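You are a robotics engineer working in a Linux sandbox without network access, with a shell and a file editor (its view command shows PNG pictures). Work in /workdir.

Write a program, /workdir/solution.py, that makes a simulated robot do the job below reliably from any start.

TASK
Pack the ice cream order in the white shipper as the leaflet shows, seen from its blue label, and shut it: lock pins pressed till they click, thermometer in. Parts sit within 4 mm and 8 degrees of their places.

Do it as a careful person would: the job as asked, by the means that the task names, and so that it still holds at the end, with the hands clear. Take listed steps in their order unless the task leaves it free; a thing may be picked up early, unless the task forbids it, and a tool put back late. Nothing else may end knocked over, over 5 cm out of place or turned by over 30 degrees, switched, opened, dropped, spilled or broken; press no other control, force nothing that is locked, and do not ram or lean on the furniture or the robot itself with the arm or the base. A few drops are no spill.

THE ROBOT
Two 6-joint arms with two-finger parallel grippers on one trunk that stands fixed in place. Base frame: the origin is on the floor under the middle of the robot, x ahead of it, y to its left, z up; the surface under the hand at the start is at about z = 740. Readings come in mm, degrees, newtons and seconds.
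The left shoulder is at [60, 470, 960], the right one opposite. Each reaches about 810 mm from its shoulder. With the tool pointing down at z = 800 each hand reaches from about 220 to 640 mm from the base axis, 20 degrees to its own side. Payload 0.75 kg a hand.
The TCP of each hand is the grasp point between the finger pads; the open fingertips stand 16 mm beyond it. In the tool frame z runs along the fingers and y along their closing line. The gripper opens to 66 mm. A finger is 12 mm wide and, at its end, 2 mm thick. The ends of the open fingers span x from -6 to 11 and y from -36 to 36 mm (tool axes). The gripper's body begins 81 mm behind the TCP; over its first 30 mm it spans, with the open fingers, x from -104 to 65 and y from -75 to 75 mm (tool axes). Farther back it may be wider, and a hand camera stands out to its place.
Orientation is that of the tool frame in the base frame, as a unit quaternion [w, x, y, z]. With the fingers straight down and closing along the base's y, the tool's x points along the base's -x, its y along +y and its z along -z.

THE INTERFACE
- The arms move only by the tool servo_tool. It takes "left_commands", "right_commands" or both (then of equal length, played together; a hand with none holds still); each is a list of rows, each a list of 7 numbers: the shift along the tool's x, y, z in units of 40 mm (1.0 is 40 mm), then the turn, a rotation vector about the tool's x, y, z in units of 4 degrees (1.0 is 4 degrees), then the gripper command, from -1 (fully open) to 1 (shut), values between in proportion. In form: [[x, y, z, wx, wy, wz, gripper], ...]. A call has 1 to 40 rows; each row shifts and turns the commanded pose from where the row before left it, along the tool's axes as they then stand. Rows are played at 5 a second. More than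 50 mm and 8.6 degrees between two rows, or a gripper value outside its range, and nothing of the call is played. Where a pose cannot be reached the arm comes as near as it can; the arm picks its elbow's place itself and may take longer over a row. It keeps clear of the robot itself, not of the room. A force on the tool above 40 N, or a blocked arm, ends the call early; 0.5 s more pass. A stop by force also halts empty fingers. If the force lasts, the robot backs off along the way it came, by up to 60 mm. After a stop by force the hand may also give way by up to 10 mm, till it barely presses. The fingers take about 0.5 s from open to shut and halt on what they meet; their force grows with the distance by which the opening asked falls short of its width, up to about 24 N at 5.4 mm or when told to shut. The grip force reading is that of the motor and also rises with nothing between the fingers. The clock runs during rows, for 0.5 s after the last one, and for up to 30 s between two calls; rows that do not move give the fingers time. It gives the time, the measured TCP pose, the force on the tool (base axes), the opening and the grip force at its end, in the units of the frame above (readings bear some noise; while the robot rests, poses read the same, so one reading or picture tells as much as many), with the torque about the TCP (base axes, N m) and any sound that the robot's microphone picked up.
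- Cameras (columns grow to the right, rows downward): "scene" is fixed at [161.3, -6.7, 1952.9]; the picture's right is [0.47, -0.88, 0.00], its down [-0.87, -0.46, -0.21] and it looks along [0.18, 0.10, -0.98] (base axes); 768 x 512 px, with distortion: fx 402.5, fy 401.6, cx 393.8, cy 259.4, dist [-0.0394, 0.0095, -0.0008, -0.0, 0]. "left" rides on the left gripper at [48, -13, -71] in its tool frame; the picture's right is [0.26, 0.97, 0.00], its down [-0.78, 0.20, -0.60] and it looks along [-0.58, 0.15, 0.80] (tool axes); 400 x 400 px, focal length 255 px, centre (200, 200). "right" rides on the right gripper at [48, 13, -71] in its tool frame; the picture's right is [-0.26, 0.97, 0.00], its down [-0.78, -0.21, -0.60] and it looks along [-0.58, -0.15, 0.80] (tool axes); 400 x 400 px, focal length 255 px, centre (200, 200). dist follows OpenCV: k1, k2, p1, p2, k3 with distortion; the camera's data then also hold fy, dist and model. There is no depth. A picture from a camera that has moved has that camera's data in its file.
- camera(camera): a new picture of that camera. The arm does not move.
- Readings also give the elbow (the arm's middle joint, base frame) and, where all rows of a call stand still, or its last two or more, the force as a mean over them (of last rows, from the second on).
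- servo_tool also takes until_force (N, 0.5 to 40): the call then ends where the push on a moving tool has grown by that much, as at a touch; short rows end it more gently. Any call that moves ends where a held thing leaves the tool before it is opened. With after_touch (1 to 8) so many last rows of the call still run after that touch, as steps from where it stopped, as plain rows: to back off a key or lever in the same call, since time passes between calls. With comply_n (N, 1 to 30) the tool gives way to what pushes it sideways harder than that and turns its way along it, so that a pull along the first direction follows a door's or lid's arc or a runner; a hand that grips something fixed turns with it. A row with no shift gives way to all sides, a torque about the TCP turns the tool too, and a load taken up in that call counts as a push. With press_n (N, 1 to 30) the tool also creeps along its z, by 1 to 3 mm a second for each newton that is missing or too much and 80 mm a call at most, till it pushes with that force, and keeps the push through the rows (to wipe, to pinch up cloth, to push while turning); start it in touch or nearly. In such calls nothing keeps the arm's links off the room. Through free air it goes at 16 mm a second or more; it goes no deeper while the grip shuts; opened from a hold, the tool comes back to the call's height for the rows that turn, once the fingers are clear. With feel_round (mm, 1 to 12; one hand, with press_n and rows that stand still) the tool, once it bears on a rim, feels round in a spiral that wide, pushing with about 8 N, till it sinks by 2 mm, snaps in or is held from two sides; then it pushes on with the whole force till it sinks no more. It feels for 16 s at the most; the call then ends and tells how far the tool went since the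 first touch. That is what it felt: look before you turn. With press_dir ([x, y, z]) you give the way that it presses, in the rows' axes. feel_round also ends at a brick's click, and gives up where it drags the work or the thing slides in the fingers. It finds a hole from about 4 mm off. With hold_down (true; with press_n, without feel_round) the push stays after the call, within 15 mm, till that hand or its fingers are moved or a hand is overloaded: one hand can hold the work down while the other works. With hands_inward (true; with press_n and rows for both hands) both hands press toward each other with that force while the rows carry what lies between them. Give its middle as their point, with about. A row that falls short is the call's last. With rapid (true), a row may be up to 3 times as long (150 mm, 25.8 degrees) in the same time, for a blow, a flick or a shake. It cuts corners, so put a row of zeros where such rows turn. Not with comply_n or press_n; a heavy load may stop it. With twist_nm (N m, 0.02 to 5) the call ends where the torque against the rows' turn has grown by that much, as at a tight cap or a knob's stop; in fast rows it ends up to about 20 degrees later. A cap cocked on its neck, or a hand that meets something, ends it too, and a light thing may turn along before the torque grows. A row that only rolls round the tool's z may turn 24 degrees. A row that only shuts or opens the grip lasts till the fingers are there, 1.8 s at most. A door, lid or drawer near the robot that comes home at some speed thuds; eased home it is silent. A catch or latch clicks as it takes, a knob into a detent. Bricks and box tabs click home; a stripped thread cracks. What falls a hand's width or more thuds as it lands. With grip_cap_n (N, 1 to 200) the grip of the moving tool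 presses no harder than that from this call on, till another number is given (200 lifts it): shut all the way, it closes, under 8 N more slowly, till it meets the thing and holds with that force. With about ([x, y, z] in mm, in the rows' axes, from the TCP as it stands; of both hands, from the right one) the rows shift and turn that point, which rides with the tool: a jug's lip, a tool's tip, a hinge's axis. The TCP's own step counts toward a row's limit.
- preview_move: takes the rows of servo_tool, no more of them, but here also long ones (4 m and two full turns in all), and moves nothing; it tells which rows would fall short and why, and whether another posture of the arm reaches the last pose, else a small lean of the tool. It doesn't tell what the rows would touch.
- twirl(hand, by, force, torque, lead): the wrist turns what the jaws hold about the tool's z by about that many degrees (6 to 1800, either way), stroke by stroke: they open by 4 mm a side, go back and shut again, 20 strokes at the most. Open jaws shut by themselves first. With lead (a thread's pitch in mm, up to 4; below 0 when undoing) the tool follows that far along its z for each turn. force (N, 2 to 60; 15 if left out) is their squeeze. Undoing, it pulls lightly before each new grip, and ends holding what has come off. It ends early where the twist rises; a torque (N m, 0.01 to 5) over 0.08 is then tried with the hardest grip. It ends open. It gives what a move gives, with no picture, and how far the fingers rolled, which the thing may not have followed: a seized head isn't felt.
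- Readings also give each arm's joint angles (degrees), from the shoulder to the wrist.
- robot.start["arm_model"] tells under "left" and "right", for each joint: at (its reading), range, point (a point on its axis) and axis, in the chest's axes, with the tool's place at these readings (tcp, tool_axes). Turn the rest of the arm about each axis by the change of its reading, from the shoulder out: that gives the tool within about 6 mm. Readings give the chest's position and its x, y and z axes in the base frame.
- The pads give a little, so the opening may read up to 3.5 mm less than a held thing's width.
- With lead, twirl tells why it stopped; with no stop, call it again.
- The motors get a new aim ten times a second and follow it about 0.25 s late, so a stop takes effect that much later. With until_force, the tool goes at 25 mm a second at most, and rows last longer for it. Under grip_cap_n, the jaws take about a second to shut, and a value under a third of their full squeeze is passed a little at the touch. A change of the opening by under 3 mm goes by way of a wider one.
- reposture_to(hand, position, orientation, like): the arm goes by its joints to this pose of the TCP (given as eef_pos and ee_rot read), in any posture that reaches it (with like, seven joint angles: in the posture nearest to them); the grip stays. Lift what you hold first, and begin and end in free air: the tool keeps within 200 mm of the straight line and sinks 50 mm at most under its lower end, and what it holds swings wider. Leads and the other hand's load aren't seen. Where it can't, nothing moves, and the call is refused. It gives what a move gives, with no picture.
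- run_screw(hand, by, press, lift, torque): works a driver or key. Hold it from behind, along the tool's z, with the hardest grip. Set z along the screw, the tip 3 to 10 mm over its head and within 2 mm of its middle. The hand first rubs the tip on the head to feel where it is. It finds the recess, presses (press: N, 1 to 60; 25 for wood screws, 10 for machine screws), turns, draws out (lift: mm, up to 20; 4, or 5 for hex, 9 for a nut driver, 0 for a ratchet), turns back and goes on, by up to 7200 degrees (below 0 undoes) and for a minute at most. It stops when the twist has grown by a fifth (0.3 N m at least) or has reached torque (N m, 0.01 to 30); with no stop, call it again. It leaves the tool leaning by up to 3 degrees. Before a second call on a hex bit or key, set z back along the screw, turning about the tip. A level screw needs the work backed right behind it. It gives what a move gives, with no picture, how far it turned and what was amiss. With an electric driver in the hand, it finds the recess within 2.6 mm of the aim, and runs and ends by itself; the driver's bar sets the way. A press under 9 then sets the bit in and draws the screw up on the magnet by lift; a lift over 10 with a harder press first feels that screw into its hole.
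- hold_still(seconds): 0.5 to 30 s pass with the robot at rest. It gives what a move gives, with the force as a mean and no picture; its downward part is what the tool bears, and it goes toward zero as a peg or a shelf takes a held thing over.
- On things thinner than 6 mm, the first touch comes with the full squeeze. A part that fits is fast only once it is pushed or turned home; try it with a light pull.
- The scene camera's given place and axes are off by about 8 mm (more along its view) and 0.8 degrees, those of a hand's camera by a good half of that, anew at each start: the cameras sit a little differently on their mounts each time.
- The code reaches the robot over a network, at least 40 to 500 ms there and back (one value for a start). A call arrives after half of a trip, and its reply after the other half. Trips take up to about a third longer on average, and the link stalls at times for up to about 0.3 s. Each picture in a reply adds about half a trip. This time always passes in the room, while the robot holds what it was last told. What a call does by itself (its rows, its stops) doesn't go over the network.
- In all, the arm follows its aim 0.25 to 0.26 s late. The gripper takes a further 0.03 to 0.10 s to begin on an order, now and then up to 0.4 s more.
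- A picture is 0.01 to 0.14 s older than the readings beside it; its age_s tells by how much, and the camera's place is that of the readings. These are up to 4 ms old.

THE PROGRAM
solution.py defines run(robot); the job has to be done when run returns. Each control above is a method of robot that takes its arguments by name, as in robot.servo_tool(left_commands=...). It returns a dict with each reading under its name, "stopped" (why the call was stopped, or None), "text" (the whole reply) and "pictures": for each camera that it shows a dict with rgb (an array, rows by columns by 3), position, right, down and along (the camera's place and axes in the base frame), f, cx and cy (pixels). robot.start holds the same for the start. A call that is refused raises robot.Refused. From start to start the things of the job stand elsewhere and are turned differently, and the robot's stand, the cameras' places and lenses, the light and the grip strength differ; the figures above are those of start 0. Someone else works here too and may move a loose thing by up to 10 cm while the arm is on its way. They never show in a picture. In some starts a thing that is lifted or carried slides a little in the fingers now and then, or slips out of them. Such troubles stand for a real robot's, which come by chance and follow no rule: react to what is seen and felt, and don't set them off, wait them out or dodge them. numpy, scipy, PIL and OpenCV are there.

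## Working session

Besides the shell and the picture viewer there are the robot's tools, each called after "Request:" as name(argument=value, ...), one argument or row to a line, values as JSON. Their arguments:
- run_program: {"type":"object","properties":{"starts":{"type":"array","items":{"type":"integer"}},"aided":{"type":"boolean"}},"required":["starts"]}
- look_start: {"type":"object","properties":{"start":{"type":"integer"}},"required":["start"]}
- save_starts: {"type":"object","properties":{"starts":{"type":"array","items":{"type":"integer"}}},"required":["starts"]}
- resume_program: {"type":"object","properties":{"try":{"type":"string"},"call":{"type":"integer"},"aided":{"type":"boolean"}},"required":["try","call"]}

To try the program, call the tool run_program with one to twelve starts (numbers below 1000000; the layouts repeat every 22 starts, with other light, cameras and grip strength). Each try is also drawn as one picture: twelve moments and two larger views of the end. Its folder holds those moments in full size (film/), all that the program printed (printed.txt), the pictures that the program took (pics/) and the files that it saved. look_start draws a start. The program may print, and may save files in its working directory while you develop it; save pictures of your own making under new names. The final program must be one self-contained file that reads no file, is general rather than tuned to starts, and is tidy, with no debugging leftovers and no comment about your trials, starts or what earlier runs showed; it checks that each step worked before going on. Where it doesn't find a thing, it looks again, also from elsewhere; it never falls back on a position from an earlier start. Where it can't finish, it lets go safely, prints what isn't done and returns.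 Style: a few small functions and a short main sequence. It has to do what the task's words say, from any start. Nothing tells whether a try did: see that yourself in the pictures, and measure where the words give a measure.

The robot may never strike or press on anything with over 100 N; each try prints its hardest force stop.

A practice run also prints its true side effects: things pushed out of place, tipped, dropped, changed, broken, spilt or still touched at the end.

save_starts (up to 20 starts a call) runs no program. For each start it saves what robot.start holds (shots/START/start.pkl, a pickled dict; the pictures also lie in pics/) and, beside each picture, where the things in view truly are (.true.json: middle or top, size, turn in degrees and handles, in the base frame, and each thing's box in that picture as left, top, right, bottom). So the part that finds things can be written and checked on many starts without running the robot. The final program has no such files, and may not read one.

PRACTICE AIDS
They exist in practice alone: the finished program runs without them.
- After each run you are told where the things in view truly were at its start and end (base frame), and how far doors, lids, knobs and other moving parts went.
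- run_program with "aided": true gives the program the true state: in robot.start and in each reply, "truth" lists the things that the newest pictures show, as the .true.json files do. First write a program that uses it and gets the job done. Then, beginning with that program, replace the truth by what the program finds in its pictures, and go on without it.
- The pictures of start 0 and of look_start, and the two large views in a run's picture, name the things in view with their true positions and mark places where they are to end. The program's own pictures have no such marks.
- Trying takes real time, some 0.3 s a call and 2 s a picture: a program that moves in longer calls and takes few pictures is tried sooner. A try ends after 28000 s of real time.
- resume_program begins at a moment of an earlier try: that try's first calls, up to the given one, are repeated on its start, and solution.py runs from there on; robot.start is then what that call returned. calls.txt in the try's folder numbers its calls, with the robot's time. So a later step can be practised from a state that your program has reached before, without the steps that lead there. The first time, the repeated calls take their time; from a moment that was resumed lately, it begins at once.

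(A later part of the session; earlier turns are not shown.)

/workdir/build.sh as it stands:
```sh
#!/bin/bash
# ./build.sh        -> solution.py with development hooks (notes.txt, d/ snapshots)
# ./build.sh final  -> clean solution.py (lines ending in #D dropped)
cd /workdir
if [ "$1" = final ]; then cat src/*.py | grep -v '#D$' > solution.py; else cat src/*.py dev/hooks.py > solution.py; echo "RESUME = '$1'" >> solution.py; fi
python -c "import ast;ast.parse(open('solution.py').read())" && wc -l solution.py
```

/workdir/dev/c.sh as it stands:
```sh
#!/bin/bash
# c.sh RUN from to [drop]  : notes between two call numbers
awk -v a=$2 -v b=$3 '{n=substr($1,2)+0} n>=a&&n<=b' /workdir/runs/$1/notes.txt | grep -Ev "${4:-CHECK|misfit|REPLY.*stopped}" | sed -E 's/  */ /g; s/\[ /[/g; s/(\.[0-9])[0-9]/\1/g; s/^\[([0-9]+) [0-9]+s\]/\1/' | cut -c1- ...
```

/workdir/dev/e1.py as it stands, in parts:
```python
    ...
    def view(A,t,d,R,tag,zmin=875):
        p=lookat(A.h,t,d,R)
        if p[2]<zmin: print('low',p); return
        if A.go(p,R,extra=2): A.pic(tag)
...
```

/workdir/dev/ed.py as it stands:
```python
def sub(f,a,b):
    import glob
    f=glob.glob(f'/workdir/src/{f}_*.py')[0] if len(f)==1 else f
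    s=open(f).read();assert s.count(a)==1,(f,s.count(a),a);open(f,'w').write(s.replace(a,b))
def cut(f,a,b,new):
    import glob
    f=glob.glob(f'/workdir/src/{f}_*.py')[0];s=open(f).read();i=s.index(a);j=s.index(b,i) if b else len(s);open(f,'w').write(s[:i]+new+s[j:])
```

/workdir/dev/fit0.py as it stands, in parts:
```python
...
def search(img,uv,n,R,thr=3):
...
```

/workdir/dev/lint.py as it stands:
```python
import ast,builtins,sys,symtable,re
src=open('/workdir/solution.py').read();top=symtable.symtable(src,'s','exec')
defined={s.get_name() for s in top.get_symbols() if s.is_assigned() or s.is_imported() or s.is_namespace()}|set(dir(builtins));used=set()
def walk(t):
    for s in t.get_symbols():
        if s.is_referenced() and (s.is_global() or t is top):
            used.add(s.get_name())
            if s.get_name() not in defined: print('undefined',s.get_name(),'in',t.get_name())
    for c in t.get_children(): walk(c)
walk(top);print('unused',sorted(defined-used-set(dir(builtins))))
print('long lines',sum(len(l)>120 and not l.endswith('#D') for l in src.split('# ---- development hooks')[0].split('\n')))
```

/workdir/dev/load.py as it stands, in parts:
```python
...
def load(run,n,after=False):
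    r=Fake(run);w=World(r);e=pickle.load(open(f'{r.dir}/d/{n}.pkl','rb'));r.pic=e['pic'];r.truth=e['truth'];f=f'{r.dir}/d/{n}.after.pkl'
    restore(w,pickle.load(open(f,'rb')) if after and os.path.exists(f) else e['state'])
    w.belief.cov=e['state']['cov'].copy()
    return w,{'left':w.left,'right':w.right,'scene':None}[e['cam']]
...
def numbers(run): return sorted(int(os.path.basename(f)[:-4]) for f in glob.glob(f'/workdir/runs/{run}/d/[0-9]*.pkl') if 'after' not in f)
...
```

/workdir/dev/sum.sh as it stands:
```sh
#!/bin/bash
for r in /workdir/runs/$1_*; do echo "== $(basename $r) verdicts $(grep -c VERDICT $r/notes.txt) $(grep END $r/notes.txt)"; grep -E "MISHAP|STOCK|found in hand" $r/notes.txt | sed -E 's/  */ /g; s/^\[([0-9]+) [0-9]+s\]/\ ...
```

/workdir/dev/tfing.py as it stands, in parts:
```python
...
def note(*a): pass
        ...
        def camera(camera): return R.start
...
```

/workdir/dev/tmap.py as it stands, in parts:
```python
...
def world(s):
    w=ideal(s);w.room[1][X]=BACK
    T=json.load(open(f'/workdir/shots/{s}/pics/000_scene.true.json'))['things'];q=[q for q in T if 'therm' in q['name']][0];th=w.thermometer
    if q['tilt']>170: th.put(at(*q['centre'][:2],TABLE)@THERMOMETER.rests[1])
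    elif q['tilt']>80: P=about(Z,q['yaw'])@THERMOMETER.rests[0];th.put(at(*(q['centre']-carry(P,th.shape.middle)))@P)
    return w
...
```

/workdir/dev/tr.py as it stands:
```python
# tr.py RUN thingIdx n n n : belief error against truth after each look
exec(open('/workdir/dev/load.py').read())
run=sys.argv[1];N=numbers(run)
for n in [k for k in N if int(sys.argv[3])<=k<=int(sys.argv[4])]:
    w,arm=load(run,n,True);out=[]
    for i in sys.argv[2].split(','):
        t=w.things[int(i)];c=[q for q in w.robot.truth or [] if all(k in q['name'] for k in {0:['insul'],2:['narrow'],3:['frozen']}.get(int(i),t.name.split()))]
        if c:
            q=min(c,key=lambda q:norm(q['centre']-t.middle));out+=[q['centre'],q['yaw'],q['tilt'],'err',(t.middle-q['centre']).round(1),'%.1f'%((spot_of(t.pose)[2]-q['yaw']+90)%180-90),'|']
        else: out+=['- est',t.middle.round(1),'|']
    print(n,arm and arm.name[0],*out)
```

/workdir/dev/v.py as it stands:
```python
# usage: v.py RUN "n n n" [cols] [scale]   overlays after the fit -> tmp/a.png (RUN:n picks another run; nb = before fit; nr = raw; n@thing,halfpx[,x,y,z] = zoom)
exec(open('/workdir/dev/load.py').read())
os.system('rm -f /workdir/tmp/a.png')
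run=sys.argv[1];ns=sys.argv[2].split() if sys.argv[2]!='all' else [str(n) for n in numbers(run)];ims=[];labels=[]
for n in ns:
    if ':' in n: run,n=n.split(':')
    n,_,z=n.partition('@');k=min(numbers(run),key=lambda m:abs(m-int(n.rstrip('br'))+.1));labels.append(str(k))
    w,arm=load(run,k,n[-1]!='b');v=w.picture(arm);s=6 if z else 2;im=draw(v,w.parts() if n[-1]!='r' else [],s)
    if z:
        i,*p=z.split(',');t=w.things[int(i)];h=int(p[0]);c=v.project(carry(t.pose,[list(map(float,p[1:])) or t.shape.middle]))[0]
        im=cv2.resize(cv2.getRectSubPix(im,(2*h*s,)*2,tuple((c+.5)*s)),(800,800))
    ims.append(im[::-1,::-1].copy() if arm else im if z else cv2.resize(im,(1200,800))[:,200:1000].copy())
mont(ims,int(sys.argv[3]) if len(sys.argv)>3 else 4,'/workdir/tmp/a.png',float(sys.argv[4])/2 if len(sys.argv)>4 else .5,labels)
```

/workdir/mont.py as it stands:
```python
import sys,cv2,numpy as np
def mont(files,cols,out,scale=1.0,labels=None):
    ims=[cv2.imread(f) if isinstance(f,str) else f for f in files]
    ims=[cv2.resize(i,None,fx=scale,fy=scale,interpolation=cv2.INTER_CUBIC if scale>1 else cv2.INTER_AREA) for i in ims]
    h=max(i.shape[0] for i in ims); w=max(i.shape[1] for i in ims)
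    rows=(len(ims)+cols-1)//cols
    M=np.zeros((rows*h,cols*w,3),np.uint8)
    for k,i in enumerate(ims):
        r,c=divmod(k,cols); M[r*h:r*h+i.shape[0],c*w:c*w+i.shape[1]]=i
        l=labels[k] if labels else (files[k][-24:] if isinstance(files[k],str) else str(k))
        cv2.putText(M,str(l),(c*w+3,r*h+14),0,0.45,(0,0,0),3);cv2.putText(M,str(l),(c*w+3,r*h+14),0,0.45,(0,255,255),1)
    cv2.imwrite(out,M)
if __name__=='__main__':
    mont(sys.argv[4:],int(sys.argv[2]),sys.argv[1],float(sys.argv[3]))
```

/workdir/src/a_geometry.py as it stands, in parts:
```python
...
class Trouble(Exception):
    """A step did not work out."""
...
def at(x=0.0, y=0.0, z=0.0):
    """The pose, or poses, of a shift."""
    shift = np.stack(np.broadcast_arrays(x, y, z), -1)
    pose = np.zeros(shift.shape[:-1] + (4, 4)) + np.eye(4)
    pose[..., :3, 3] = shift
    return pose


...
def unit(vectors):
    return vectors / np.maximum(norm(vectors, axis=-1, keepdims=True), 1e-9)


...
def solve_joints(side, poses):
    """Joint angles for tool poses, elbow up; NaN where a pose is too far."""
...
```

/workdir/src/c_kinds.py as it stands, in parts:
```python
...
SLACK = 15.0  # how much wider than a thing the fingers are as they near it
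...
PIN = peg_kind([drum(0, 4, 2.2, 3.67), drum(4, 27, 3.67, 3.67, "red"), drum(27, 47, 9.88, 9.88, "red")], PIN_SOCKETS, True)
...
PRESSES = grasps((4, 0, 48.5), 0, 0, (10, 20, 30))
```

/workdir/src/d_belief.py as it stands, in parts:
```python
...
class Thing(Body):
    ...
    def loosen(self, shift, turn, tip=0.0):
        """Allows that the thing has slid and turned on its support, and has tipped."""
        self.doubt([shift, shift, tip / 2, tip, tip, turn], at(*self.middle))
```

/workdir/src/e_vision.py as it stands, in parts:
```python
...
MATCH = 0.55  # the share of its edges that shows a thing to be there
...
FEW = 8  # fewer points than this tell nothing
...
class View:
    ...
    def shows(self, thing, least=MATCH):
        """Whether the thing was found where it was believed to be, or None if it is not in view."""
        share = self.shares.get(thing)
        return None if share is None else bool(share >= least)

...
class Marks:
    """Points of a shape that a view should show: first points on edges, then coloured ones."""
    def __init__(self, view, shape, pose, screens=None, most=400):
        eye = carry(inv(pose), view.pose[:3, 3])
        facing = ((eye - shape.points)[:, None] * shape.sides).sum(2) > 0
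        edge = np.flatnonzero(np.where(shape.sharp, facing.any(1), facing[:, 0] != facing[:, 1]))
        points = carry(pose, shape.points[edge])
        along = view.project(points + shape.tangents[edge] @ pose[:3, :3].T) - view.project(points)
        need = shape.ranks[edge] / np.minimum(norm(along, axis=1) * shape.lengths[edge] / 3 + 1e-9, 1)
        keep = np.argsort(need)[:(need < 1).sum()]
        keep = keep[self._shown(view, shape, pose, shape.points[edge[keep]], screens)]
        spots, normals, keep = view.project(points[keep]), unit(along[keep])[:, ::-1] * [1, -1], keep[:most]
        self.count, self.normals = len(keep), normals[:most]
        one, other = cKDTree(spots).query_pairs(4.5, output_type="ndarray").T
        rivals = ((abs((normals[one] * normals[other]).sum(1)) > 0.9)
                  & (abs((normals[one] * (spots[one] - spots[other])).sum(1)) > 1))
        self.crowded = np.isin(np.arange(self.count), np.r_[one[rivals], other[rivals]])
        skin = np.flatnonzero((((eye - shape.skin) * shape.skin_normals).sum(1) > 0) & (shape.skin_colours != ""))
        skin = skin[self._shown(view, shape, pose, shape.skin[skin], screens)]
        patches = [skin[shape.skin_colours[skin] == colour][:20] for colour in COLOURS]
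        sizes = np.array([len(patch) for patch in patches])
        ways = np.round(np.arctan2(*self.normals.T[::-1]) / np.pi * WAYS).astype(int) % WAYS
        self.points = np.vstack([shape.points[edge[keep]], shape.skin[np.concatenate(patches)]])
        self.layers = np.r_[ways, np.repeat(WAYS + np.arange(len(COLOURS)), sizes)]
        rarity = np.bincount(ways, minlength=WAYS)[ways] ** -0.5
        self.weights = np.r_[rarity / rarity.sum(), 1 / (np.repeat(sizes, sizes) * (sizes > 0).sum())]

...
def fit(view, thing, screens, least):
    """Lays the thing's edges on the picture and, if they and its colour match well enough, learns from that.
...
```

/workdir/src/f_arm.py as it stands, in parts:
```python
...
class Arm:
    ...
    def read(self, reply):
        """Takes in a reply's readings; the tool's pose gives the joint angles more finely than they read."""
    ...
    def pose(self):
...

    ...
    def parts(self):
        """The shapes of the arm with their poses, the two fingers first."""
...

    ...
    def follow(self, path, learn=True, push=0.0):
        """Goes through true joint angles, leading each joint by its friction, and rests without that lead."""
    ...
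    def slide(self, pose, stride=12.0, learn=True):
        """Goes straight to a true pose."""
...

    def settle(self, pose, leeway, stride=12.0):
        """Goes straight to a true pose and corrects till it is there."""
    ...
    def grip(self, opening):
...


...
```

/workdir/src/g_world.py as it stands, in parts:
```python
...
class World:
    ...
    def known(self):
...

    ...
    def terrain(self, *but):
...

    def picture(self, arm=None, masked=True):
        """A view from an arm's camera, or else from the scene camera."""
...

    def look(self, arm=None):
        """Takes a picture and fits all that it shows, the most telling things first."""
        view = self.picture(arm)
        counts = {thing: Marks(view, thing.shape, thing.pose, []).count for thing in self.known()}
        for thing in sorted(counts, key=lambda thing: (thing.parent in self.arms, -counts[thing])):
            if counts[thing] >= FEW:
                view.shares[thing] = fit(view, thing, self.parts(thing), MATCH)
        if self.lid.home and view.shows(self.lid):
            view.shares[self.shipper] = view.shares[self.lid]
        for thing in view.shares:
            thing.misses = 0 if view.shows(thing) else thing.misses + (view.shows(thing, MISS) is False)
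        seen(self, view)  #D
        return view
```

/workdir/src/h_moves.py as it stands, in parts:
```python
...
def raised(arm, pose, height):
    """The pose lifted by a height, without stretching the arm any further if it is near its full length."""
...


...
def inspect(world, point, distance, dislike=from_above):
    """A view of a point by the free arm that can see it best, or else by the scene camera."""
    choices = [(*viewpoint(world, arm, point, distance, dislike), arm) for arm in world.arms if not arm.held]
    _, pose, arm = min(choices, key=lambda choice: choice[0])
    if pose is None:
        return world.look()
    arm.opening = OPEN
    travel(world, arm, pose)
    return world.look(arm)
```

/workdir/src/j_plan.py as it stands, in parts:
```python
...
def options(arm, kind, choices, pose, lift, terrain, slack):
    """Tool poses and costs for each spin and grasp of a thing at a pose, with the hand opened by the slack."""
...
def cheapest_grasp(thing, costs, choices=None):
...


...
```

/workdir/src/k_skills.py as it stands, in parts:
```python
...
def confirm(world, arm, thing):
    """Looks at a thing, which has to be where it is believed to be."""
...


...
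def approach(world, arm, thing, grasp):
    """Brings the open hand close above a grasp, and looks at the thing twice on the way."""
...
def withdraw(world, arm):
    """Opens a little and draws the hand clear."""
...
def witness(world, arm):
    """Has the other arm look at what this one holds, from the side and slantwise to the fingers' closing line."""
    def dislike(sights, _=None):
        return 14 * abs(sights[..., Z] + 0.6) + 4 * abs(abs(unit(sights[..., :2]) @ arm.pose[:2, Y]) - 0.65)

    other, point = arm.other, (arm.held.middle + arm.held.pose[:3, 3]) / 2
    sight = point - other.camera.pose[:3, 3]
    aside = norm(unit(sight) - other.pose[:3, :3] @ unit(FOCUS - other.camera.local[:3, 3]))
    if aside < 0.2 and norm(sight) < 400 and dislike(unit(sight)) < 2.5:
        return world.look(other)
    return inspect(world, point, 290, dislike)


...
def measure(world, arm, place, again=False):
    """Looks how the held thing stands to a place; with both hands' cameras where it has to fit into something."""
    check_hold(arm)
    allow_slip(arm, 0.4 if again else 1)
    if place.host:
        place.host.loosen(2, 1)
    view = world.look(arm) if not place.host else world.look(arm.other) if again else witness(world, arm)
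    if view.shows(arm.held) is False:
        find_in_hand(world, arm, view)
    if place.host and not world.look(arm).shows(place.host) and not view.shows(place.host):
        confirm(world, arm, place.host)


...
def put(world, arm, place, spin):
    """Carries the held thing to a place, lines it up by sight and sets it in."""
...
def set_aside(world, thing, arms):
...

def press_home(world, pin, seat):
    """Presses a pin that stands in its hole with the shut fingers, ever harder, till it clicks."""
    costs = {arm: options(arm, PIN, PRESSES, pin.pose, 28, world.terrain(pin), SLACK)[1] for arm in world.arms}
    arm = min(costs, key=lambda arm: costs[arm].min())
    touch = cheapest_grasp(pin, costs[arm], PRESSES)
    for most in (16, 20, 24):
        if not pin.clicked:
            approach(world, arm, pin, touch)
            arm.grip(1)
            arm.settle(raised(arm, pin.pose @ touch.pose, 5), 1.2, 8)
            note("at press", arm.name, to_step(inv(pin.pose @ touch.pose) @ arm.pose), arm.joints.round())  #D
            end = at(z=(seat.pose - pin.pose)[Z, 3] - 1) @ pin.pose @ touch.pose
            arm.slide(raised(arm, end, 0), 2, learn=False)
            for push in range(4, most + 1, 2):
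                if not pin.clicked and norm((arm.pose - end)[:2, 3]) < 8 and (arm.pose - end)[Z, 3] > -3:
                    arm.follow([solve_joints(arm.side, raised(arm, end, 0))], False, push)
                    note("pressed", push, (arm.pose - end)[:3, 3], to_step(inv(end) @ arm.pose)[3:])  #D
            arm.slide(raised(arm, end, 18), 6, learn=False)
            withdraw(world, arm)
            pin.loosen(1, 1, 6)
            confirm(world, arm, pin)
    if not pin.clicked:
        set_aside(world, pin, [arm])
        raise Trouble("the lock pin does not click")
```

```bash
cd /workdir && python dev/v.py 025_start34 "211 215 025_start38:88 91 240 025_start6:767 025_start42:958 025_start3:76" 4 0.95; dev/c.sh 025_start6 755 775 "CHECK|misfit|lower" 12;dev/c.sh 025_start42 945 964 "CHECK|misfit|lower" 12; dev/c.sh 025_start3 64 84 "CHECK|misfit|lower|look S" 14
```

```text
755 at press left [0.1 0.4 -4.1 -0.0 0.4 0.2] [-4. 28. 86. -10. 60. 53.]
757 REPLY servo_tool {'heard': 'snap'}
757 pressed 4 [-0.4 -0.4 1.9] [0.2 -0.0 -0.0]
763 look L sh0:100 li1:100 lopi17:77 th19:100
763 VERDICT lock pin [0.6 -0.4 3.5 ] tilt 1
764 look S sh0:97 dira2:84 li1:97 brtr3:77 th19:95 lopi17:100
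764 plan lock pin left 7.1 start 1.4 120
767 look L lopi18:0! brtr3:82
768 look L lopi18:0! brtr3:85
768 MISHAP the lock pin has moved
769 look S sh0:94 dira2:86 brtr3:86 li1:94 th19:95
769 STOCK lock pin False 2
946 look L brtr3:91 sh0:95 li1:95 lopi17:97
948 look L brtr3:89 sh0:100 li1:100 lopi17:92
950 at press left [-2.0 -0.5 -4.4 0.0 0.0 0.0] [31. 50. 47. 1. 62. -5.]
952 REPLY servo_tool {'heard': 'snap'}
952 pressed 4 [0.4 -1. 2.5 ] [0.0 -0.2 -0.0]
958 look L brtr3:88 sh0:100 li1:100 lopi17:44!
959 look L brtr3:86 sh0:100 li1:100 lopi17:47!
959 MISHAP the lock pin has moved
960 look S brtr3:67 sh0:93 dira2:79 li1:93 lopi18:60
960 STOCK lock pin False 2
962 look L brtr3:77 sh0:97 li1:97 lopi17:88
962 VERDICT lock pin [0.1 0.5 1.5 ] tilt 1
64 look R dira2:89 sh0:86 li1:97 lodi4:94 shdi6:91 shdi5:87 th19:91 lopi17:88
64 berth [632.8 163.5 -1.2] [97.5] [514.4 236.7 -86.0] [61.3 91.8 91.8]
66 look L sh0:91 dira2:97 li1:91 lodi4:89 th19:79 shdi6:100
68 look L sh0:76 dira2:100 li1:96 lodi4:61
71 at grasp [0.1 -0.9 0.3 -0.0 -0.0 -0.0] [39. 50. 57. -0. 73. 128.]
73 gripped 17.8
76 look L sh0:3! dira2:100 li1:100
77 look L sh0:0! dira2:100 li1:100
77 MISHAP the shipper has moved
82 STOCK shipper False 2
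84 look L sh0:86 brtr3:23! icbr7:75
84 STOCK short divider True 2
```

View /workdir/tmp/a.png

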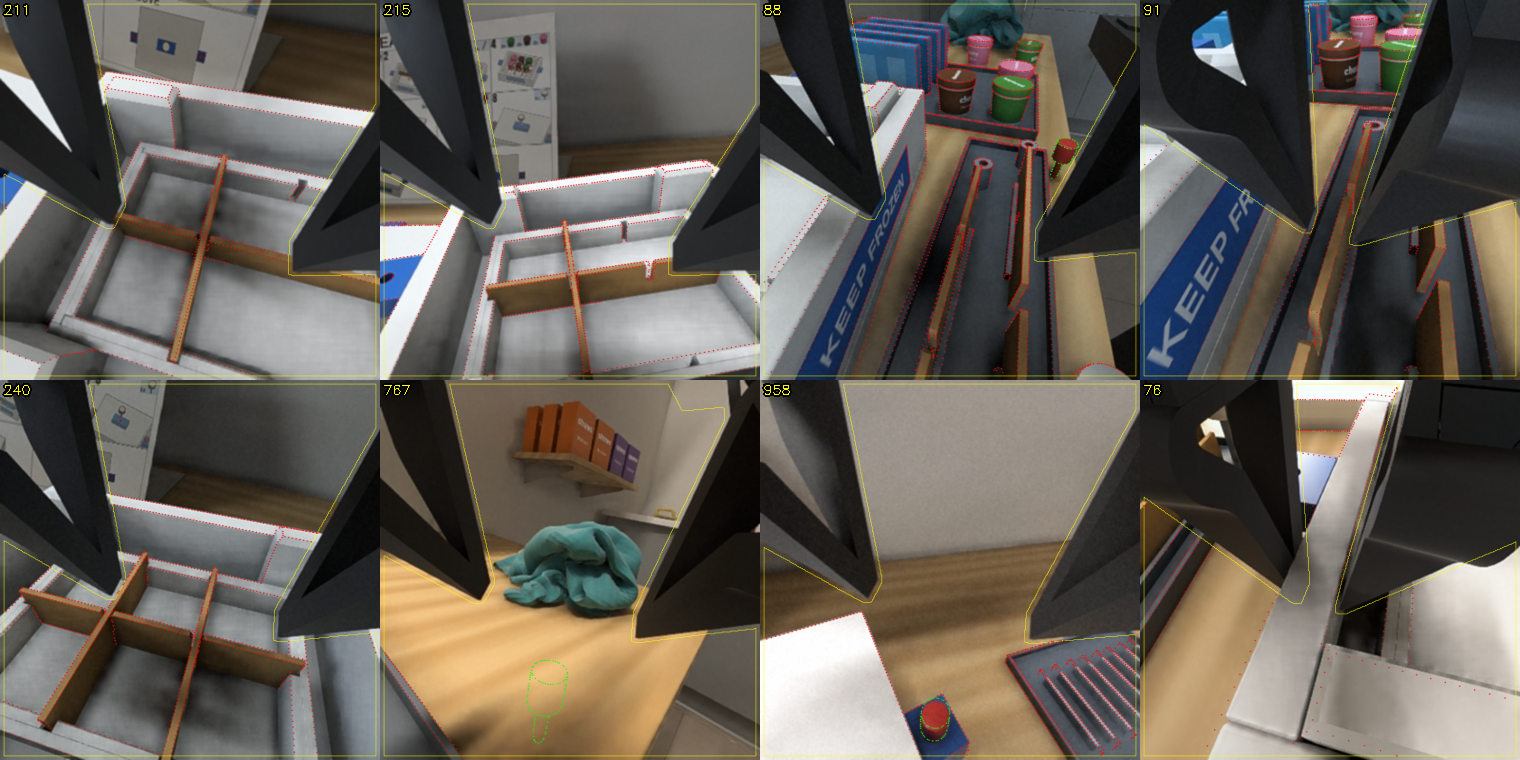

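```bash
cd /workdir && for r in 0 23 34 37 6 3 18 42; do echo "== $r: $(grep -E "pressed|heard|VERDICT lock|review lock" runs/025_start$r/notes.txt | sed -E 's/^\[[0-9]+ [0-9]+s\] //; s/REPLY [a-z_]* //; s/  */ /g; s/\] \[.*//; s/(\.[0-9])[0-9]/\1/g; s/pressed/p/; s/lock pin//' | grep -v "left the" | tr '\n' '|' | cut -c1-520)"; done; python dev/tr.py 025_start6 17 745 910 | awk '$3!="-"' | awk 'NR<8 || NR%5==0' | head -14
```

```text
== 0: {'heard': 'snap'}|p 4 [-1.5 0.3 1.6 |VERDICT  [-0.0 -0.9 0.5 ] tilt 1|p 4 [ 0.1 -1.0 5.7|{'heard': 'snap'}|p 6 [-0.1 -0.6 3.4|VERDICT  [-0.9 0.9 0.5 ] tilt 1|review  1.0 2.3 [0.9, None]|review  5.3 5.4 [0.5, 0.7]|
== 23: {'heard': 'snap'}|p 4 [ 0.7 -0.0 2.3|VERDICT  [ 0.0 -0.3 1.5 ] tilt 0|{'heard': 'snap'}|p 4 [-0.3 0.5 3.2|VERDICT  [-0.1 -0.6 0.5 ] tilt 0|
== 34: p 4 [ 0.3 -0.8 4.3|{'heard': 'snap'}|p 6 [-0.5 -0.1 0.6|VERDICT  [ 0.5 -0.6 0.5 ] tilt 0|{'heard': 'snap'}|p 4 [ 0.3 -0.0 1.3|VERDICT  [0.5 1.4 1.5 ] tilt 0|review  2.5 2.1 [None, None]|review  2.6 0.5 [0.6, 1.0]|
== 37: p 4 [1.9 0.2 2.5|{'heard': 'snap'}|p 6 [-0.3 -0.2 0.3|VERDICT  [ 0.2 -0.5 0.5 ] tilt 0|{'heard': 'snap'}|VERDICT  [0.7 0.3 1.5 ] tilt 1|review  0.5 1.2 [None, None]|review  2.7 1.2 [1.0, 1.0]|
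== 6: {'heard': 'snap'}|p 4 [-0.4 -0.4 1.9|VERDICT  [ 0.6 -0.4 3.5 ] tilt 1|p 4 [ 0.5 -0.5 5.3|{'heard': 'snap'}|p 6 [ 0.0 -0.5 1.3|VERDICT  [ -89.3 -253.6 -70.5 ] tilt 0|review  0.4 1.9 [None, None]|review  0.4 0.2 [1.0, 1.0]|
== 3: {'heard': 'snap'}|p 4 [ 0.1 -0.0 1.3|VERDICT  [-0.1 -0.1 0.5 ] tilt 1|p 4 [ 2.1 -2.2 6.7|p 6 [-0.5 -0.3 6.4|{'heard': 'snap'}|p 8 [ 0.6 -0.8 1.2|VERDICT  [ 0.0 -0.9 0.5 ] tilt 1|review  0.5 2.7 [0.8, None]|review  1.7 2.0 [None, 1.0]|
== 18: {'heard': 'snap'}|p 4 [ 0.5 -0.2 1.5|VERDICT  [0.1 0.6 0.5 ] tilt 1|p 4 [ 0.4 -0.9 6.6|{'heard': 'snap'}|p 6 [-0.2 -0.7 1.8|VERDICT  [-0.1 -0.6 -0.5 ] tilt 0|review  1.0 0.2 [None, 1.0]|review  2.5 3.4 [0.9, None]|
== 42: {'heard': 'snap'}|p 4 [ 0.7 -0.7 1.7|VERDICT  [0.6 1.2 1.5 ] tilt 0|{'heard': 'snap'}|p 4 [ 0.4 -1. 2.5 |VERDICT  [0.1 0.5 1.5 ] tilt 1|review  2.5 1.6 [1.0, 1.0]|review  1.6 1.8 [None, None]|
747 r [549.0, 524.0, 837.0] -169.0 1 err [-4.9  0.9 -3.5] -18.7 |
748 l [549.0, 524.0, 837.0] -169.0 1 err [-4.4  0.5 -2.1] -18.5 |
750 l [549.0, 524.0, 837.0] -169.0 1 err [-4.4  0.9 -2.1] -18.5 |
751 l [549.0, 524.0, 837.0] -169.0 1 err [-4.9  1.9 -1.9] -18.5 |
753 l [549.0, 524.0, 837.0] -169.0 1 err [-5.3  2.1 -1.5] -18.5 |
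763 l [549.0, 524.0, 837.0] -169.0 1 err [-5.3  1.9 -1.6] -18.6 |
764 None [549.0, 524.0, 837.0] -169.0 1 err [-5.2  1.9 -1.4] -18.5 |
769 None [549.0, 524.0, 837.0] -169.0 1 err [-5.2  2.  -1.3] -18.5 |
779 r [549.0, 524.0, 837.0] -169.0 1 err [-5.2  2.  -1.3] -18.5 |
789 l [549.0, 524.0, 837.0] -169.0 1 err [-5.1  1.9 -1.2] -18.6 |
798 None [549.0, 524.0, 837.0] -169.0 1 err [-5.   2.1 -2.2] -18.5 |
809 l [549.0, 524.0, 837.0] -169.0 1 err [-5.   2.2 -2.4] -18.5 |
837 r [549.0, 524.0, 837.0] -169.0 1 err [-6.1  3.3 -3.1] -18.7 |
854 None [549.0, 524.0, 834.0] -169.0 1 err [-5.   2.9 -0.1] -18.8 |
```

```bash
cd /workdir && python dev/tr.py 025_start3 0 66 140 | sed -E 's/  */ /g; s/\.0,/,/g' | cut -c1-70 | paste - - | head -24; grep dragged runs/025_start3/notes.txt | sed -E 's/  */ /g; s/(\.[0-9])[0-9]/\1/g' | cut -c1-100 | head -20; dev/c.sh 025_start6 835 856 "misfit|lower|look" 12
```

```text
66 l [636, 161, 788.0] -1.0 0 err [-2.8 3.1 0.5] 0.0 |	68 l [636, 161, 788.0] -1.0 0 err [-2.8 3.4 0.5] 0.0 |
75 None [630, 169, 788.0] -5.0 0 err [-2.5 0.5 0.2] -0.3 |	76 l [630, 169, 788.0] -5.0 0 err [-2.5 0.5 0.2] -0.3 |
77 l [630, 169, 788.0] -5.0 0 err [-2.6 0.5 0.2] -0.3 |	82 None [630, 169, 788.0] -5.0 0 err [-2.6 0.5 0.2] -0.3 |
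84 l [630, 169, 788.0] -5.0 0 err [-3.4 1.8 0.2] -0.2 |	86 l [630, 169, 788.0] -5.0 0 err [-3.3 1.8 0.2] -0.2 |
88 l [630, 169, 788.0] -5.0 0 err [-2.8 1.8 0.2] -0.0 |	90 l [630, 169, 788.0] -5.0 0 err [-2.8 2.1 0.2] 0.1 |
95 None [623, 178, 788.0] -10.0 0 err [-3. -0. 0.2] 0.3 |	96 l [623, 178, 788.0] -10.0 0 err [-2.9 1.5 0.6] 0.3 |
98 None [614, 182, 788.0] -14.0 0 err [-2.4 0.3 0.2] 0.1 |	99 l [614, 182, 788.0] -14.0 0 err [-2.3 1.4 0.4] 0.1 |
101 None [609, 186, 788.0] -19.0 0 err [-2.2 0.7 0.3] -0.6 |	102 l [609, 186, 788.0] -19.0 0 err [-2.4 1.8 0.4] -0.3 |
104 None [602, 189, 788.0] -25.0 0 err [-2.6 0.2 0.3] -0.0 |	105 l [602, 189, 788.0] -25.0 0 err [-3. 1.3 0.5] 0.2 |
107 None [594, 192, 788.0] -30.0 0 err [-2.1 -0.2 0.3] -0.1 |	108 l [594, 192, 788.0] -30.0 0 err [-2.4 0.6 0.6] 0.1 |
110 None [595, 197, 788.0] -36.0 0 err [-2.7 -0. 0.3] 0.4 |	111 l [595, 197, 788.0] -36.0 0 err [-2.8 0.9 0.5] 0.6 |
113 None [593, 201, 789.0] -40.0 0 err [-1.7 0.6 -0.6] -0.3 |	114 l [594, 201, 789.0] -40.0 0 err [-2.8 1.2 -0.5] -0.3 |
116 None [578, 205, 789.0] -47.0 0 err [-2.6 0.9 -0.6] 0.4 |	117 l [578, 205, 789.0] -47.0 0 err [-2.5 1.4 -0.6] 0.5 |
119 None [573, 210, 789.0] -51.0 0 err [-1.9 0.5 -0.7] -0.1 |	120 l [573, 210, 789.0] -51.0 0 err [-1.7 1.2 -0.5] 0.0 |
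122 None [573, 214, 789.0] -55.0 0 err [-2.3 -0.2 -0.7] -0.4 |	123 l [573, 214, 789.0] -55.0 0 err [-2.2 0.6 -0.4] -0.2 |
125 None [568, 218, 788.0] -61.0 0 err [-2.5 1. 0.3] 0.3 |	126 l [568, 218, 788.0] -61.0 0 err [-2.3 1.6 0.5] 0.3 |
128 None [561, 222, 788.0] -66.0 0 err [-2.8 -0.1 0.3] 0.6 |	129 l [561, 222, 789.0] -66.0 0 err [-2.8 0.9 -0.2] 0.5 |
131 None [546, 227, 789.0] -72.0 0 err [-3. 0.1 -0.6] 0.4 |	132 l [546, 227, 789.0] -72.0 0 err [-3.2 1.5 0.2] 0.3 |
134 None [538, 229, 789.0] -77.0 0 err [-3.4 -0.2 -0.5] -0.2 |	135 l [538, 229, 789.0] -77.0 0 err [-3.6 0.8 0.1] -0.2 |
137 None [530, 233, 788.0] -81.0 0 err [-3. -0.3 0.3] -0.1 |	138 l [530, 233, 788.0] -81.0 0 err [-3.2 1.1 1.3] -0.1 |
140 None [521, 237, 788.0] -85.0 0 err [-3.4 -0.3 0.5] -0.5 |	
[96 260s] dragged [-0.3 5.0 0.0 -0.0 0.0 0.6] [-0.6 -1.0 -0.5 0.4 -0.0 -0.4] 17.8
[99 262s] dragged [-2.0 4.2 -0.0 -0.2 -0.0 1.6] [-1.2 -0.3 -0.7 0.2 0.2 -1.4] 17.8
[102 266s] dragged [-0.9 5.0 -0.0 0.0 0.1 1.3] [-2.5 -0.7 -0.7 0.2 0.0 -1.8] 18.0
[105 268s] dragged [-1.1 3.1 -0. 0.0 0.2 1.1 ] [-3.1 -0.4 -0.7 0.2 0.2 -2. ] 18.2
[108 272s] dragged [-0.8 0.8 0.0 -0.2 0.3 1.1] [-2.0 -0.6 -0.8 0.6 0.0 -2.0] 18.4
[111 275s] dragged [-1.8 1.6 -0. -0.0 0.3 0.7] [-1.1 0.2 -0.9 0.2 0.3 -1.8] 18.7
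[114 278s] dragged [-0.5 2.8 -0.0 -0.0 0.2 1.1 ] [-1.3 0. -0.9 0.3 0.1 -2.1] 19.0
[117 281s] dragged [ 1.6 -0.4 -0.1 0.0 0.2 -0.0] [-1.1 -1.5 -0.7 0.6 0.1 -1.8] 19.0
[120 284s] dragged [-2.6 1.5 -0.0 0.1 0.3 0.6] [-0.6 0.3 -1. 0.4 0.1 -1.9 ] 19.1
[123 287s] dragged [-0.7 2.7 0.1 -0.2 0.3 1.6] [-0.6 -0.1 -0.6 0.4 0.3 -2.0] 19.4
[126 290s] dragged [-0.8 5. -0.0 0.1 0.3 1.3] [-1.4 -0.5 -1.1 0.5 -0.0 -2.4] 19.7
[129 293s] dragged [-0.5 4.0 0.2 0.1 0.3 1.7 ] [-1.6 -1.4 -1.1 0.5 -0.2 -2.3] 20.2
[132 296s] dragged [-3.3 0.3 0.6 0.2 0.1 0.6] [ 0.2 1.1 -1.3 0.4 -0.2 -2.2 ] 20.5
[135 299s] dragged [ 0.1 1.7 0.6 -0.1 0.1 0.2] [-1.7 1.3 -1.0 0.3 -0.1 -2.2] 20.5
[138 301s] dragged [0.4 5.2 0.7 0.0 0.0 1.5] [-2.9 -0.0 -1.0 0.4 -0.5 -2.6] 20.9
[141 304s] dragged [-0.0 2.7 1.1 -0.1 -0.1 2.4] [-0.9 -2.3 -0.5 0.6 -0.3 -2.7] 21.6
[144 307s] dragged [-3.1 -0.0 1.1 -0.1 0.0 -0.4] [-0.8 0.9 -1.1 0.4 -0.2 -2.1] 21.7
838 CHECKPOINT lock pin
844 at press left [-1.7 0.5 -5.0 -0.1 -0.0 -0.0] [27. 41. 65. 3. 55. -11.]
846 pressed 4 [0.5 -0.5 5.3] [-0.0 -0.3 -0.2]
847 REPLY servo_tool {'heard': 'snap'}
847 pressed 6 [0.0 -0.5 1.3] [0.0 -0.2 0.1 ]
853 VERDICT lock pin [-89.3 -253.6 -70.5 ] tilt 0
854 CHECKPOINT thermometer
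854 plan thermometer left 21.3 start 1.9 119
```

```bash
cd /workdir && cat > tmp/t.py <<'EOF'
exec(open('/workdir/dev/load.py').read())
import re
for run in ('025_start18','025_start0','025_start23','025_start38','025_start42'):
    L=open(f'runs/{run}/notes.txt').read();a=int(re.search(r'\[(\d+) \d+s\] plan lid',L)[1]);print(run);ref=None;out=[]
    for n in [k for k in numbers(run) if a<=k<=a+50]:
        w,arm=load(run,n,True);t=w.shipper;v=w.picture(arm);c=[q for q in w.robot.truth if 'insul' in q['name']]
        if not c: continue
        e=t.middle-c[0]['centre'];ref=e if ref is None else ref;m=re.search(r'\[%d \d+s\] look.*sh0:(\d+)'%n,L)
        k=Marks(v,t.shape,t.pose,w.parts(t)).count
        if k: out.append(f"{n}{arm.name[0] if arm else 's'} n{k} {m and m[1]}% {(e-ref)[:2].round().astype(int)}")
    print(' | '.join(out))
EOF
python tmp/t.py
```

```text
025_start18
762l n400 93% [0 0] | 773r n105 91% [0 0] | 776r n113 39% [0 0] | 793r n55 82% [7 4] | 806r n143 48% [8 3] | 810r n109 59% [9 8]
025_start0
777l n400 98% [0 0] | 789r n127 85% [0 0] | 792r n127 83% [-1  1] | 805r n58 56% [7 4] | 808l n73 45% [10  3] | 819r n104 47% [10  3] | 823r n101 60% [12  6]
025_start23
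799l n400 89% [0 0] | 810r n87 91% [0 0] | 813r n93 83% [ 0 -1] | 826r n45 70% [4 1] | 839r n106 73% [6 1] | 842r n111 73% [10  1]
025_start38
982r n400 95% [0 0] | 984l n346 89% [0 0] | 986l n314 90% [0 0] | 995r n134 91% [0 0] | 998r n134 90% [0 0] | 1014r n53 58% [4 2] | 1028r n143 56% [6 4] | 1031r n144 55% [7 6]
025_start42
829l n400 97% [0 0] | 840r n117 97% [0 0] | 843r n93 97% [0 0] | 858r n73 94% [0 0] | 860s n81 95% [0 0] | 863l n94 100% [0 1] | 865l n120 97% [0 0] | 867l n67 64% [0 1] | 876r n6 99% [1 2] | 877l n119 87% [0 0] | 879r n6 98% [1 0]
```

```bash
cd /workdir && python dev/v.py 025_start18 "793b 793 025_start0:805b 805 025_start42:863 867" 3 1.25
```

```text
(no output)
```

View /workdir/tmp/a.png

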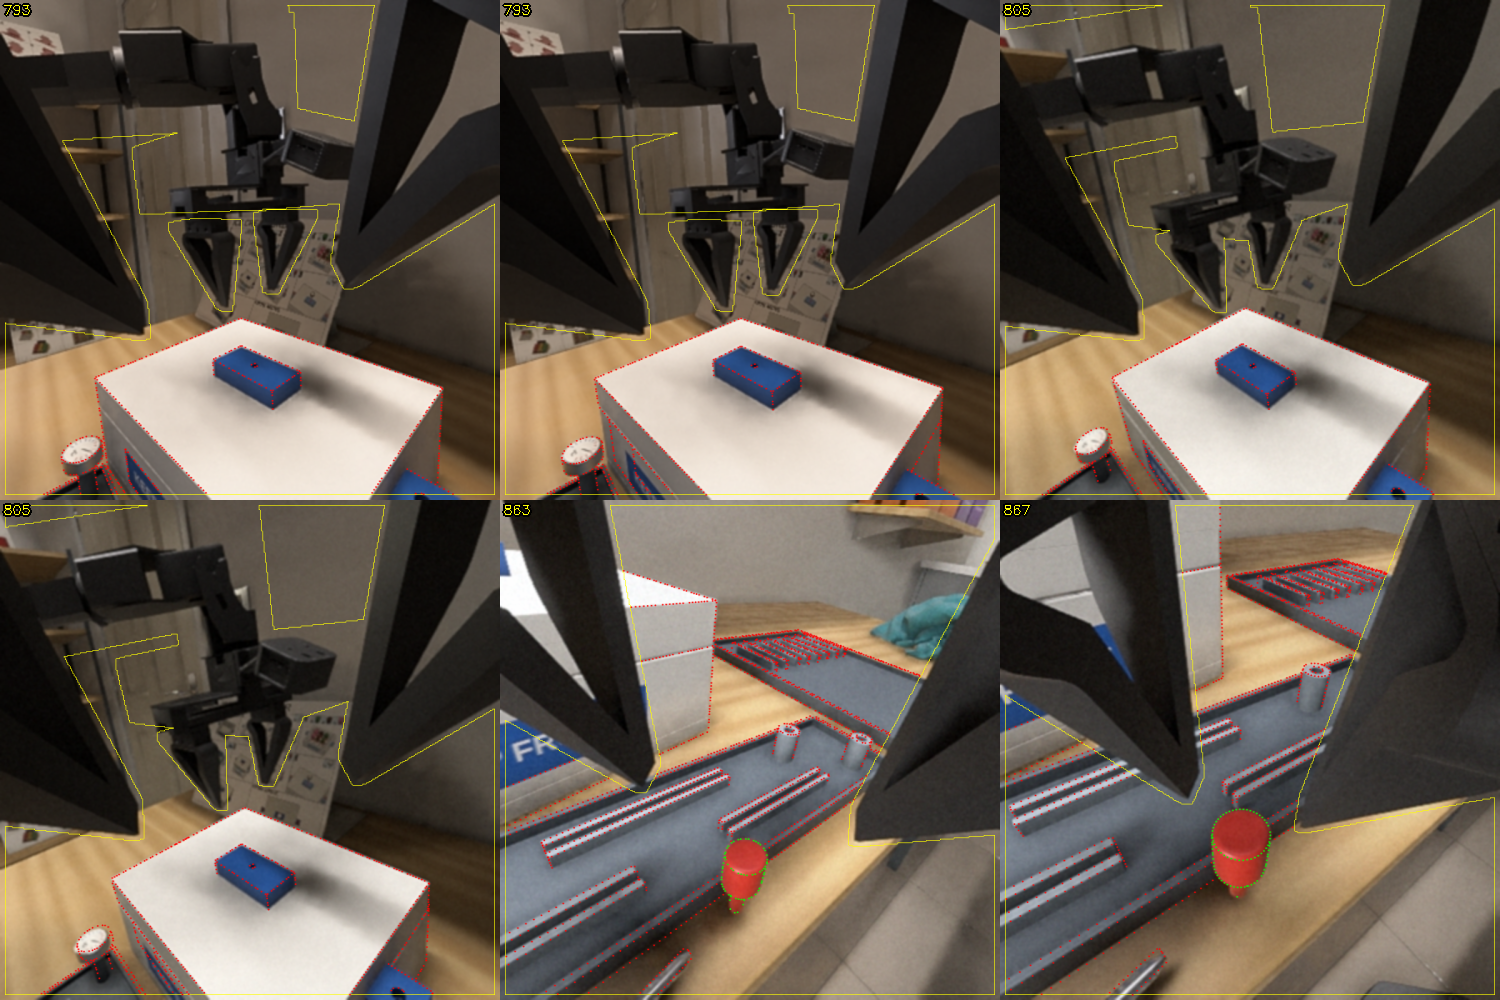

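```bash
cd /workdir && cat > tmp/e.py <<'EOF'
exec(open('/workdir/dev/ed.py').read())
cut('g','        counts = {thing: Marks(','        for thing in view.shares:','''        counts = {thing: Marks(view, thing.shape, thing.pose, self.parts(thing)).count for thing in self.known()}
        for thing in sorted(counts, key=lambda thing: (thing.parent in self.arms, -counts[thing])):
            if counts[thing] >= FEW:
                covered = thing is self.shipper and self.lid.parent
                view.shares[thing] = fit(view, thing, self.parts(thing), 0.85 if covered else MATCH)
        if self.lid.parent is self.shipper and view.shows(self.lid):
            view.shares[self.shipper] = view.shares[self.lid]
''')
sub('e','''skin = np.flatnonzero((((eye - shape.skin) * shape.skin_normals).sum(1) > 0) &''','''skin = np.flatnonzero(((unit(eye - shape.skin) * shape.skin_normals).sum(1) > 0.3) &''')
sub('k','''    sight = point - other.camera.pose[:3, 3]
''','''    sight, distance = point - other.camera.pose[:3, 3], max(290, 2.1 * arm.held.shape.radius)
''')
sub('k','norm(sight) < 400 and','abs(norm(sight) - distance) < 110 and')
sub('k','inspect(world, point, 290, dislike)','inspect(world, point, distance, dislike)')
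sub('k','''    if place.host:
        place.host.loosen(2, 1)
        world.look(arm.other)
''','''    if place.host:
        place.host.loosen(1.5, 0.7)
        world.look(arm.other)
''')
cut('k','def press_home(',None,'''def bear_down(arm, pin, end):
    """Pushes the fingertips toward a pose, firmly at least, and harder till the pin clicks or they slip off it."""
    arm.slide(end, 2, learn=False)
    for push in (4, 7, 10, 13, 16, 19, 22):
        miss = (arm.pose - end)[:3, 3]
        if (push <= 10 or not pin.clicked) and norm(miss[:2]) < 8 and miss[Z] > -4:
            arm.follow([solve_joints(arm.side, end)], False, push)
            note("pressed", push, (arm.pose - end)[:3, 3])  #D
    arm.slide(raised(arm, end, 18), 6, learn=False)


def press_home(world, pin, seat):
    """Presses a pin that stands in its hole home with the shut fingers; one that will not click is taken out."""
    for _ in range(3):
        costs = {arm: options(arm, PIN, PRESSES, pin.pose, 28, world.terrain(pin), SLACK)[1] for arm in world.arms}
        arm = min(costs, key=lambda arm: costs[arm].min())
        touch = cheapest_grasp(pin, costs[arm], PRESSES)
        approach(world, arm, pin, touch)
        arm.grip(1)
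        arm.settle(raised(arm, pin.pose @ touch.pose, 5), 1.2, 8)
        home = at(z=(seat.pose - pin.pose)[Z, 3]) @ pin.pose
        bear_down(arm, pin, raised(arm, home @ touch.pose, -1))
        pin.put(home if pin.clicked else pin.pose, seat.host)
        pin.loosen(1, 1, 3)
        withdraw(world, arm)
        confirm(world, arm, pin)
        if pin.clicked:
            return
    set_aside(world, pin, [arm])
    raise Trouble("the lock pin does not click")


''')
sub('l','''        world.look()
        confirm(world, arm, shipper)
''','''        if not world.look().shows(shipper):
            confirm(world, arm, shipper)
''')
EOF
python tmp/e.py; ./build.sh; python dev/lint.py; dev/sum.sh 025 40 | sed -n '/start37/,/start38/p' | tail -9; dev/c.sh 025_start37 383 410 "CHECK|misfit|lower|look S" 20; dev/c.sh 025_start37 553 625 "CHECK|misfit|lower|look" 40; python dev/tr.py 025_start37 7,8 563 600 | cut -c1-150 | awk 'NR%3==1'
```

```text
2100 solution.py
unused ['keep_views', 'report', 'run', 'traceback']
long lines 12
400 STOCK pistachio cup False 2
558 MISHAP the right arm  40 (right hand): the held thing left the tool
563 STOCK ice brick False 0
626 MISHAP the ice brick has moved
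631 STOCK ice brick False 2
641 MISHAP the ice brick is not in the hand
646 STOCK ice brick False 0
771 found in hand 0 [-1.36 0.85 -0.18 1.1 0.47 0.35]
== 025_start38 verdicts 14 [1372 2760s] END real 2690 cpu 428
383 at grasp [-0.9 0.4 -0.2 -0.2 -0.0 0.0] [41. 49. 62. -0. 69. 4.]
385 gripped 52.7
386 stop [395.3 -51.2 748. 0. 0. 0. ] 7.3 7.3
387 REPLY servo_tool {'stopped in row 14 (right hand)': 'the held thing left the tool; the commanded pose is now the measured one'}
388 MISHAP the right arm did not get there (stopped in row 14 (right hand): the held thing left the tool; the commanded pose is now the measured one)
393 STOCK pistachio cup False 0
395 look R dira2:98 brtr3:75 sh0:82 picu15:58 icbr7:98 lopi18:96 icbr10:80 icbr8:98 icbr9:100 picu16:93
395 plan pistachio cup left 3.4 start 0.3 1
398 look L brtr3:71 picu15:36! icbr7:85 icbr10:53! icbr9:53! chcu13:50! icbr8:45! stcu12:47!
399 look L brtr3:77 picu15:45! icbr7:87 icbr10:48! icbr9:51! chcu13:47! icbr8:37! stcu12:47!
399 MISHAP the pistachio cup has moved
400 STOCK pistachio cup False 2
402 look L brtr3:86 picu15:49! icbr9:71 icbr10:77 icbr8:77 chcu13:66 icbr7:58 dira2:100
404 look L brtr3:65 icbr8:83 icbr9:76 icbr7:90 icbr10:75 stcu12:67 lopi17:91 lopi18:51!
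406 look L brtr3:65 icbr7:82 icbr8:88 icbr10:73 icbr9:74 stcu12:59 chcu13:68 dira2:100 lopi17:92 lopi18:94
406 candidates pistachio cup (0.6, array([412., -65., 774.]), 1.0) (0.4, array([419., -71., 773.]), 0.1) (0.0, array([539., 240., 784.]), 1.0)
408 look L brtr3:81 picu15:91 icbr10:70 icbr9:80 icbr7:95 chcu13:64 icbr8:72 stcu12:68
408 plan pistachio cup left 3.4 start 0.4 1
410 look L brtr3:81 picu15:92 icbr10:68 icbr9:80 chcu13:70 icbr7:92 icbr8:91
553 at grasp [1.2 -0.6 1.2 0.0 0.2 -0.0] [48. 61. 43. -36. 54. 64.]
555 gripped 17.7
556 stop [405.3 -91.2 748. 0. 0. 120. ] 7.7 5.6
557 REPLY servo_tool {'heard': 'thud', 'stopped in row 40 (right hand)': 'the held thing left the tool; the commanded pose is now the measured one'}
558 MISHAP the right arm did not get there (stopped in row 40 (right hand): the held thing left the tool; the commanded pose is now the measured one)
563 STOCK ice brick False 0
565 plan ice brick right 15.3 start 1.3 29
570 at grasp [0.3 -0.4 -0.3 -0.0 0.1 0.2] [43. 53. 58. -39. 45. 66.]
572 gripped 17.7
573 stop [535.3 58.7 740. 0. 0. 30. ] 13.6 11.3
576 over [-1.9 -1.3 -3.8 -0.2 0.4 0.1] in hand [-2.2 -0.4 3.4 -0.1 -0.8 -0.3] [52. 62. 41. -21. 43. 33.]
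582 plan ice brick left 3.3 start 2.4 4
592 at grasp [2.5 1.2 3.3 -0.6 0.4 0.5] [50. 63. 37. -30. 73. 87.]
594 gripped 17.7
595 stop seat 0.9 0
604 over [0.0 0.1 -1.7 0.2 0.1 -0.4] in hand [-4.7 -0.1 -5.9 -1.1 -1.4 0.9] [35. 37. 67. -22. 56. 52.]
619 VERDICT ice brick [1.8 0.8 -0. ] tilt 0
620 plan ice brick left 2.0 start 0.9 3
563 None [416.0, -101.0, 789.0] 120.0 0 err [-9.9  9.2 48.7] 0.1 | [599.0, -90.0, 789.0] 0.0 0 err [-1.5 -0.5  0. ] -0.3 |
569 r [416.0, -101.0, 789.0] 120.0 0 err [-4.2  3.  46.9] -1.2 | [599.0, -90.0, 789.0] 0.0 0 err [-2.  -0.1  0. ] -0.6 |
585 l [416.0, -101.0, 789.0] 120.0 0 err [-4.2  3.  46.9] -1.2 | [534.0, 58.0, 781.0] 30.0 0 err [ 2.1 -1.2  0.6] -0.6 |
599 l [416.0, -101.0, 789.0] 120.0 0 err [-4.2  3.  46.9] -1.2 | [582.0, 184.0, 897.0] 8.0 2 err [ 1.3  0.1 -0.2] -0.9 |
```

```bash
cd /workdir && dev/c.sh 025_start37 620 670 "CHECK|misfit|lower|look S" 26 | cut -c1-130; python dev/tr.py 025_start37 7 620 660 | cut -c1-150 | head -14;  python dev/v.py 025_start37 "395 565 625 633 636 648 650 654" 4 0.9
```

```text
620 plan ice brick left 2.0 start 0.9 3
623 look L brtr3:61 icbr9:65 icbr10:69 icbr7:60
625 look L brtr3:62 icbr9:71 icbr10:73 icbr7:27!
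626 look L brtr3:58 icbr9:63 icbr10:72 icbr7:35!
626 MISHAP the ice brick has moved
631 STOCK ice brick False 2
633 look L brtr3:77 icbr7:59 icbr10:87 icbr9:83 lopi17:81
633 plan ice brick left 1.8 start 0.9 3
635 look L brtr3:73 icbr10:78 icbr7:68 icbr9:80
637 look L brtr3:76 icbr7:60 icbr10:68 icbr9:69
639 at grasp [-0.3 -0.9 -0.7 0.1 -0.3 0.0] [62. 50. 50. -10. 57. 3.]
641 gripped 0.0
641 MISHAP the ice brick is not in the hand
646 STOCK ice brick False 0
648 look L brtr3:70 icbr7:53! icbr10:79 icbr9:72 lopi17:87
650 look L brtr3:66 dira2:95 lopi17:84 lopi18:4! icbr10:39!
652 look R dira2:94 brtr3:80 sh0:80 icbr9:89 icbr10:96 lopi17:97 lopi18:89 icbr8:75
652 candidates ice brick (0.7, array([414., -100., 789.]), 1.0)
654 look R brtr3:81 dira2:99 icbr7:88 sh0:57 icbr9:96 lopi18:93 chcu13:100 icbr10:100
654 plan ice brick left 1.8 start 0.8 3
657 look L brtr3:65 icbr7:99 icbr10:75 icbr9:81
659 look L brtr3:74 icbr7:81 icbr9:77 icbr10:71
661 at grasp [1.0 -0.5 1.3 -0.0 -0.0 -0.0] [58. 56. 48. 1. 46. -3.]
663 gripped 17.7
664 stop seat 1.0 0
667 look R sh0:88 li1:90 lodi4:90 picu16:89 shdi5:100 stcu12:93 shdi6:79 chcu13:91 chcu14:92 stcu11:89 icbr8:93 picu15:94 icbr7:96
620 None [416.0, -101.0, 789.0] 120.0 0 err [-4.2  3.  47. ] -1.2 |
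623 l [416.0, -101.0, 789.0] 120.0 0 err [-2.   4.1 46. ] -1.1 |
625 l [416.0, -101.0, 789.0] 120.0 0 err [-2.1  4.1 46. ] -1.1 |
626 l [416.0, -101.0, 789.0] 120.0 0 err [-2.1  4.1 46. ] -1.1 |
631 None [416.0, -101.0, 789.0] 120.0 0 err [-2.1  4.1 46. ] -1.1 |
633 l [416.0, -101.0, 789.0] 120.0 0 err [-10.    7.8  45.5] -0.2 |
635 l [416.0, -101.0, 789.0] 120.0 0 err [-12.1   6.9  45.6] -0.9 |
637 l [416.0, -101.0, 789.0] 120.0 0 err [-13.4   6.2  45.4] -1.2 |
646 None [416.0, -101.0, 789.0] 120.0 0 err [-14.4   5.6  45.2] -1.2 |
648 l [416.0, -101.0, 789.0] 120.0 0 err [-14.4   5.6  45.2] -1.2 |
650 l [416.0, -101.0, 789.0] 120.0 0 err [-14.4   5.6  45.2] -1.2 |
652 r [416.0, -101.0, 789.0] 120.0 0 err [-14.4   5.6  45.2] -1.2 |
654 r [416.0, -101.0, 789.0] 120.0 0 err [-1.8  1.5  0.7] 0.4 |
657 l [416.0, -101.0, 789.0] 120.0 0 err [-1.4  1.4  0.8] -0.3 |
```

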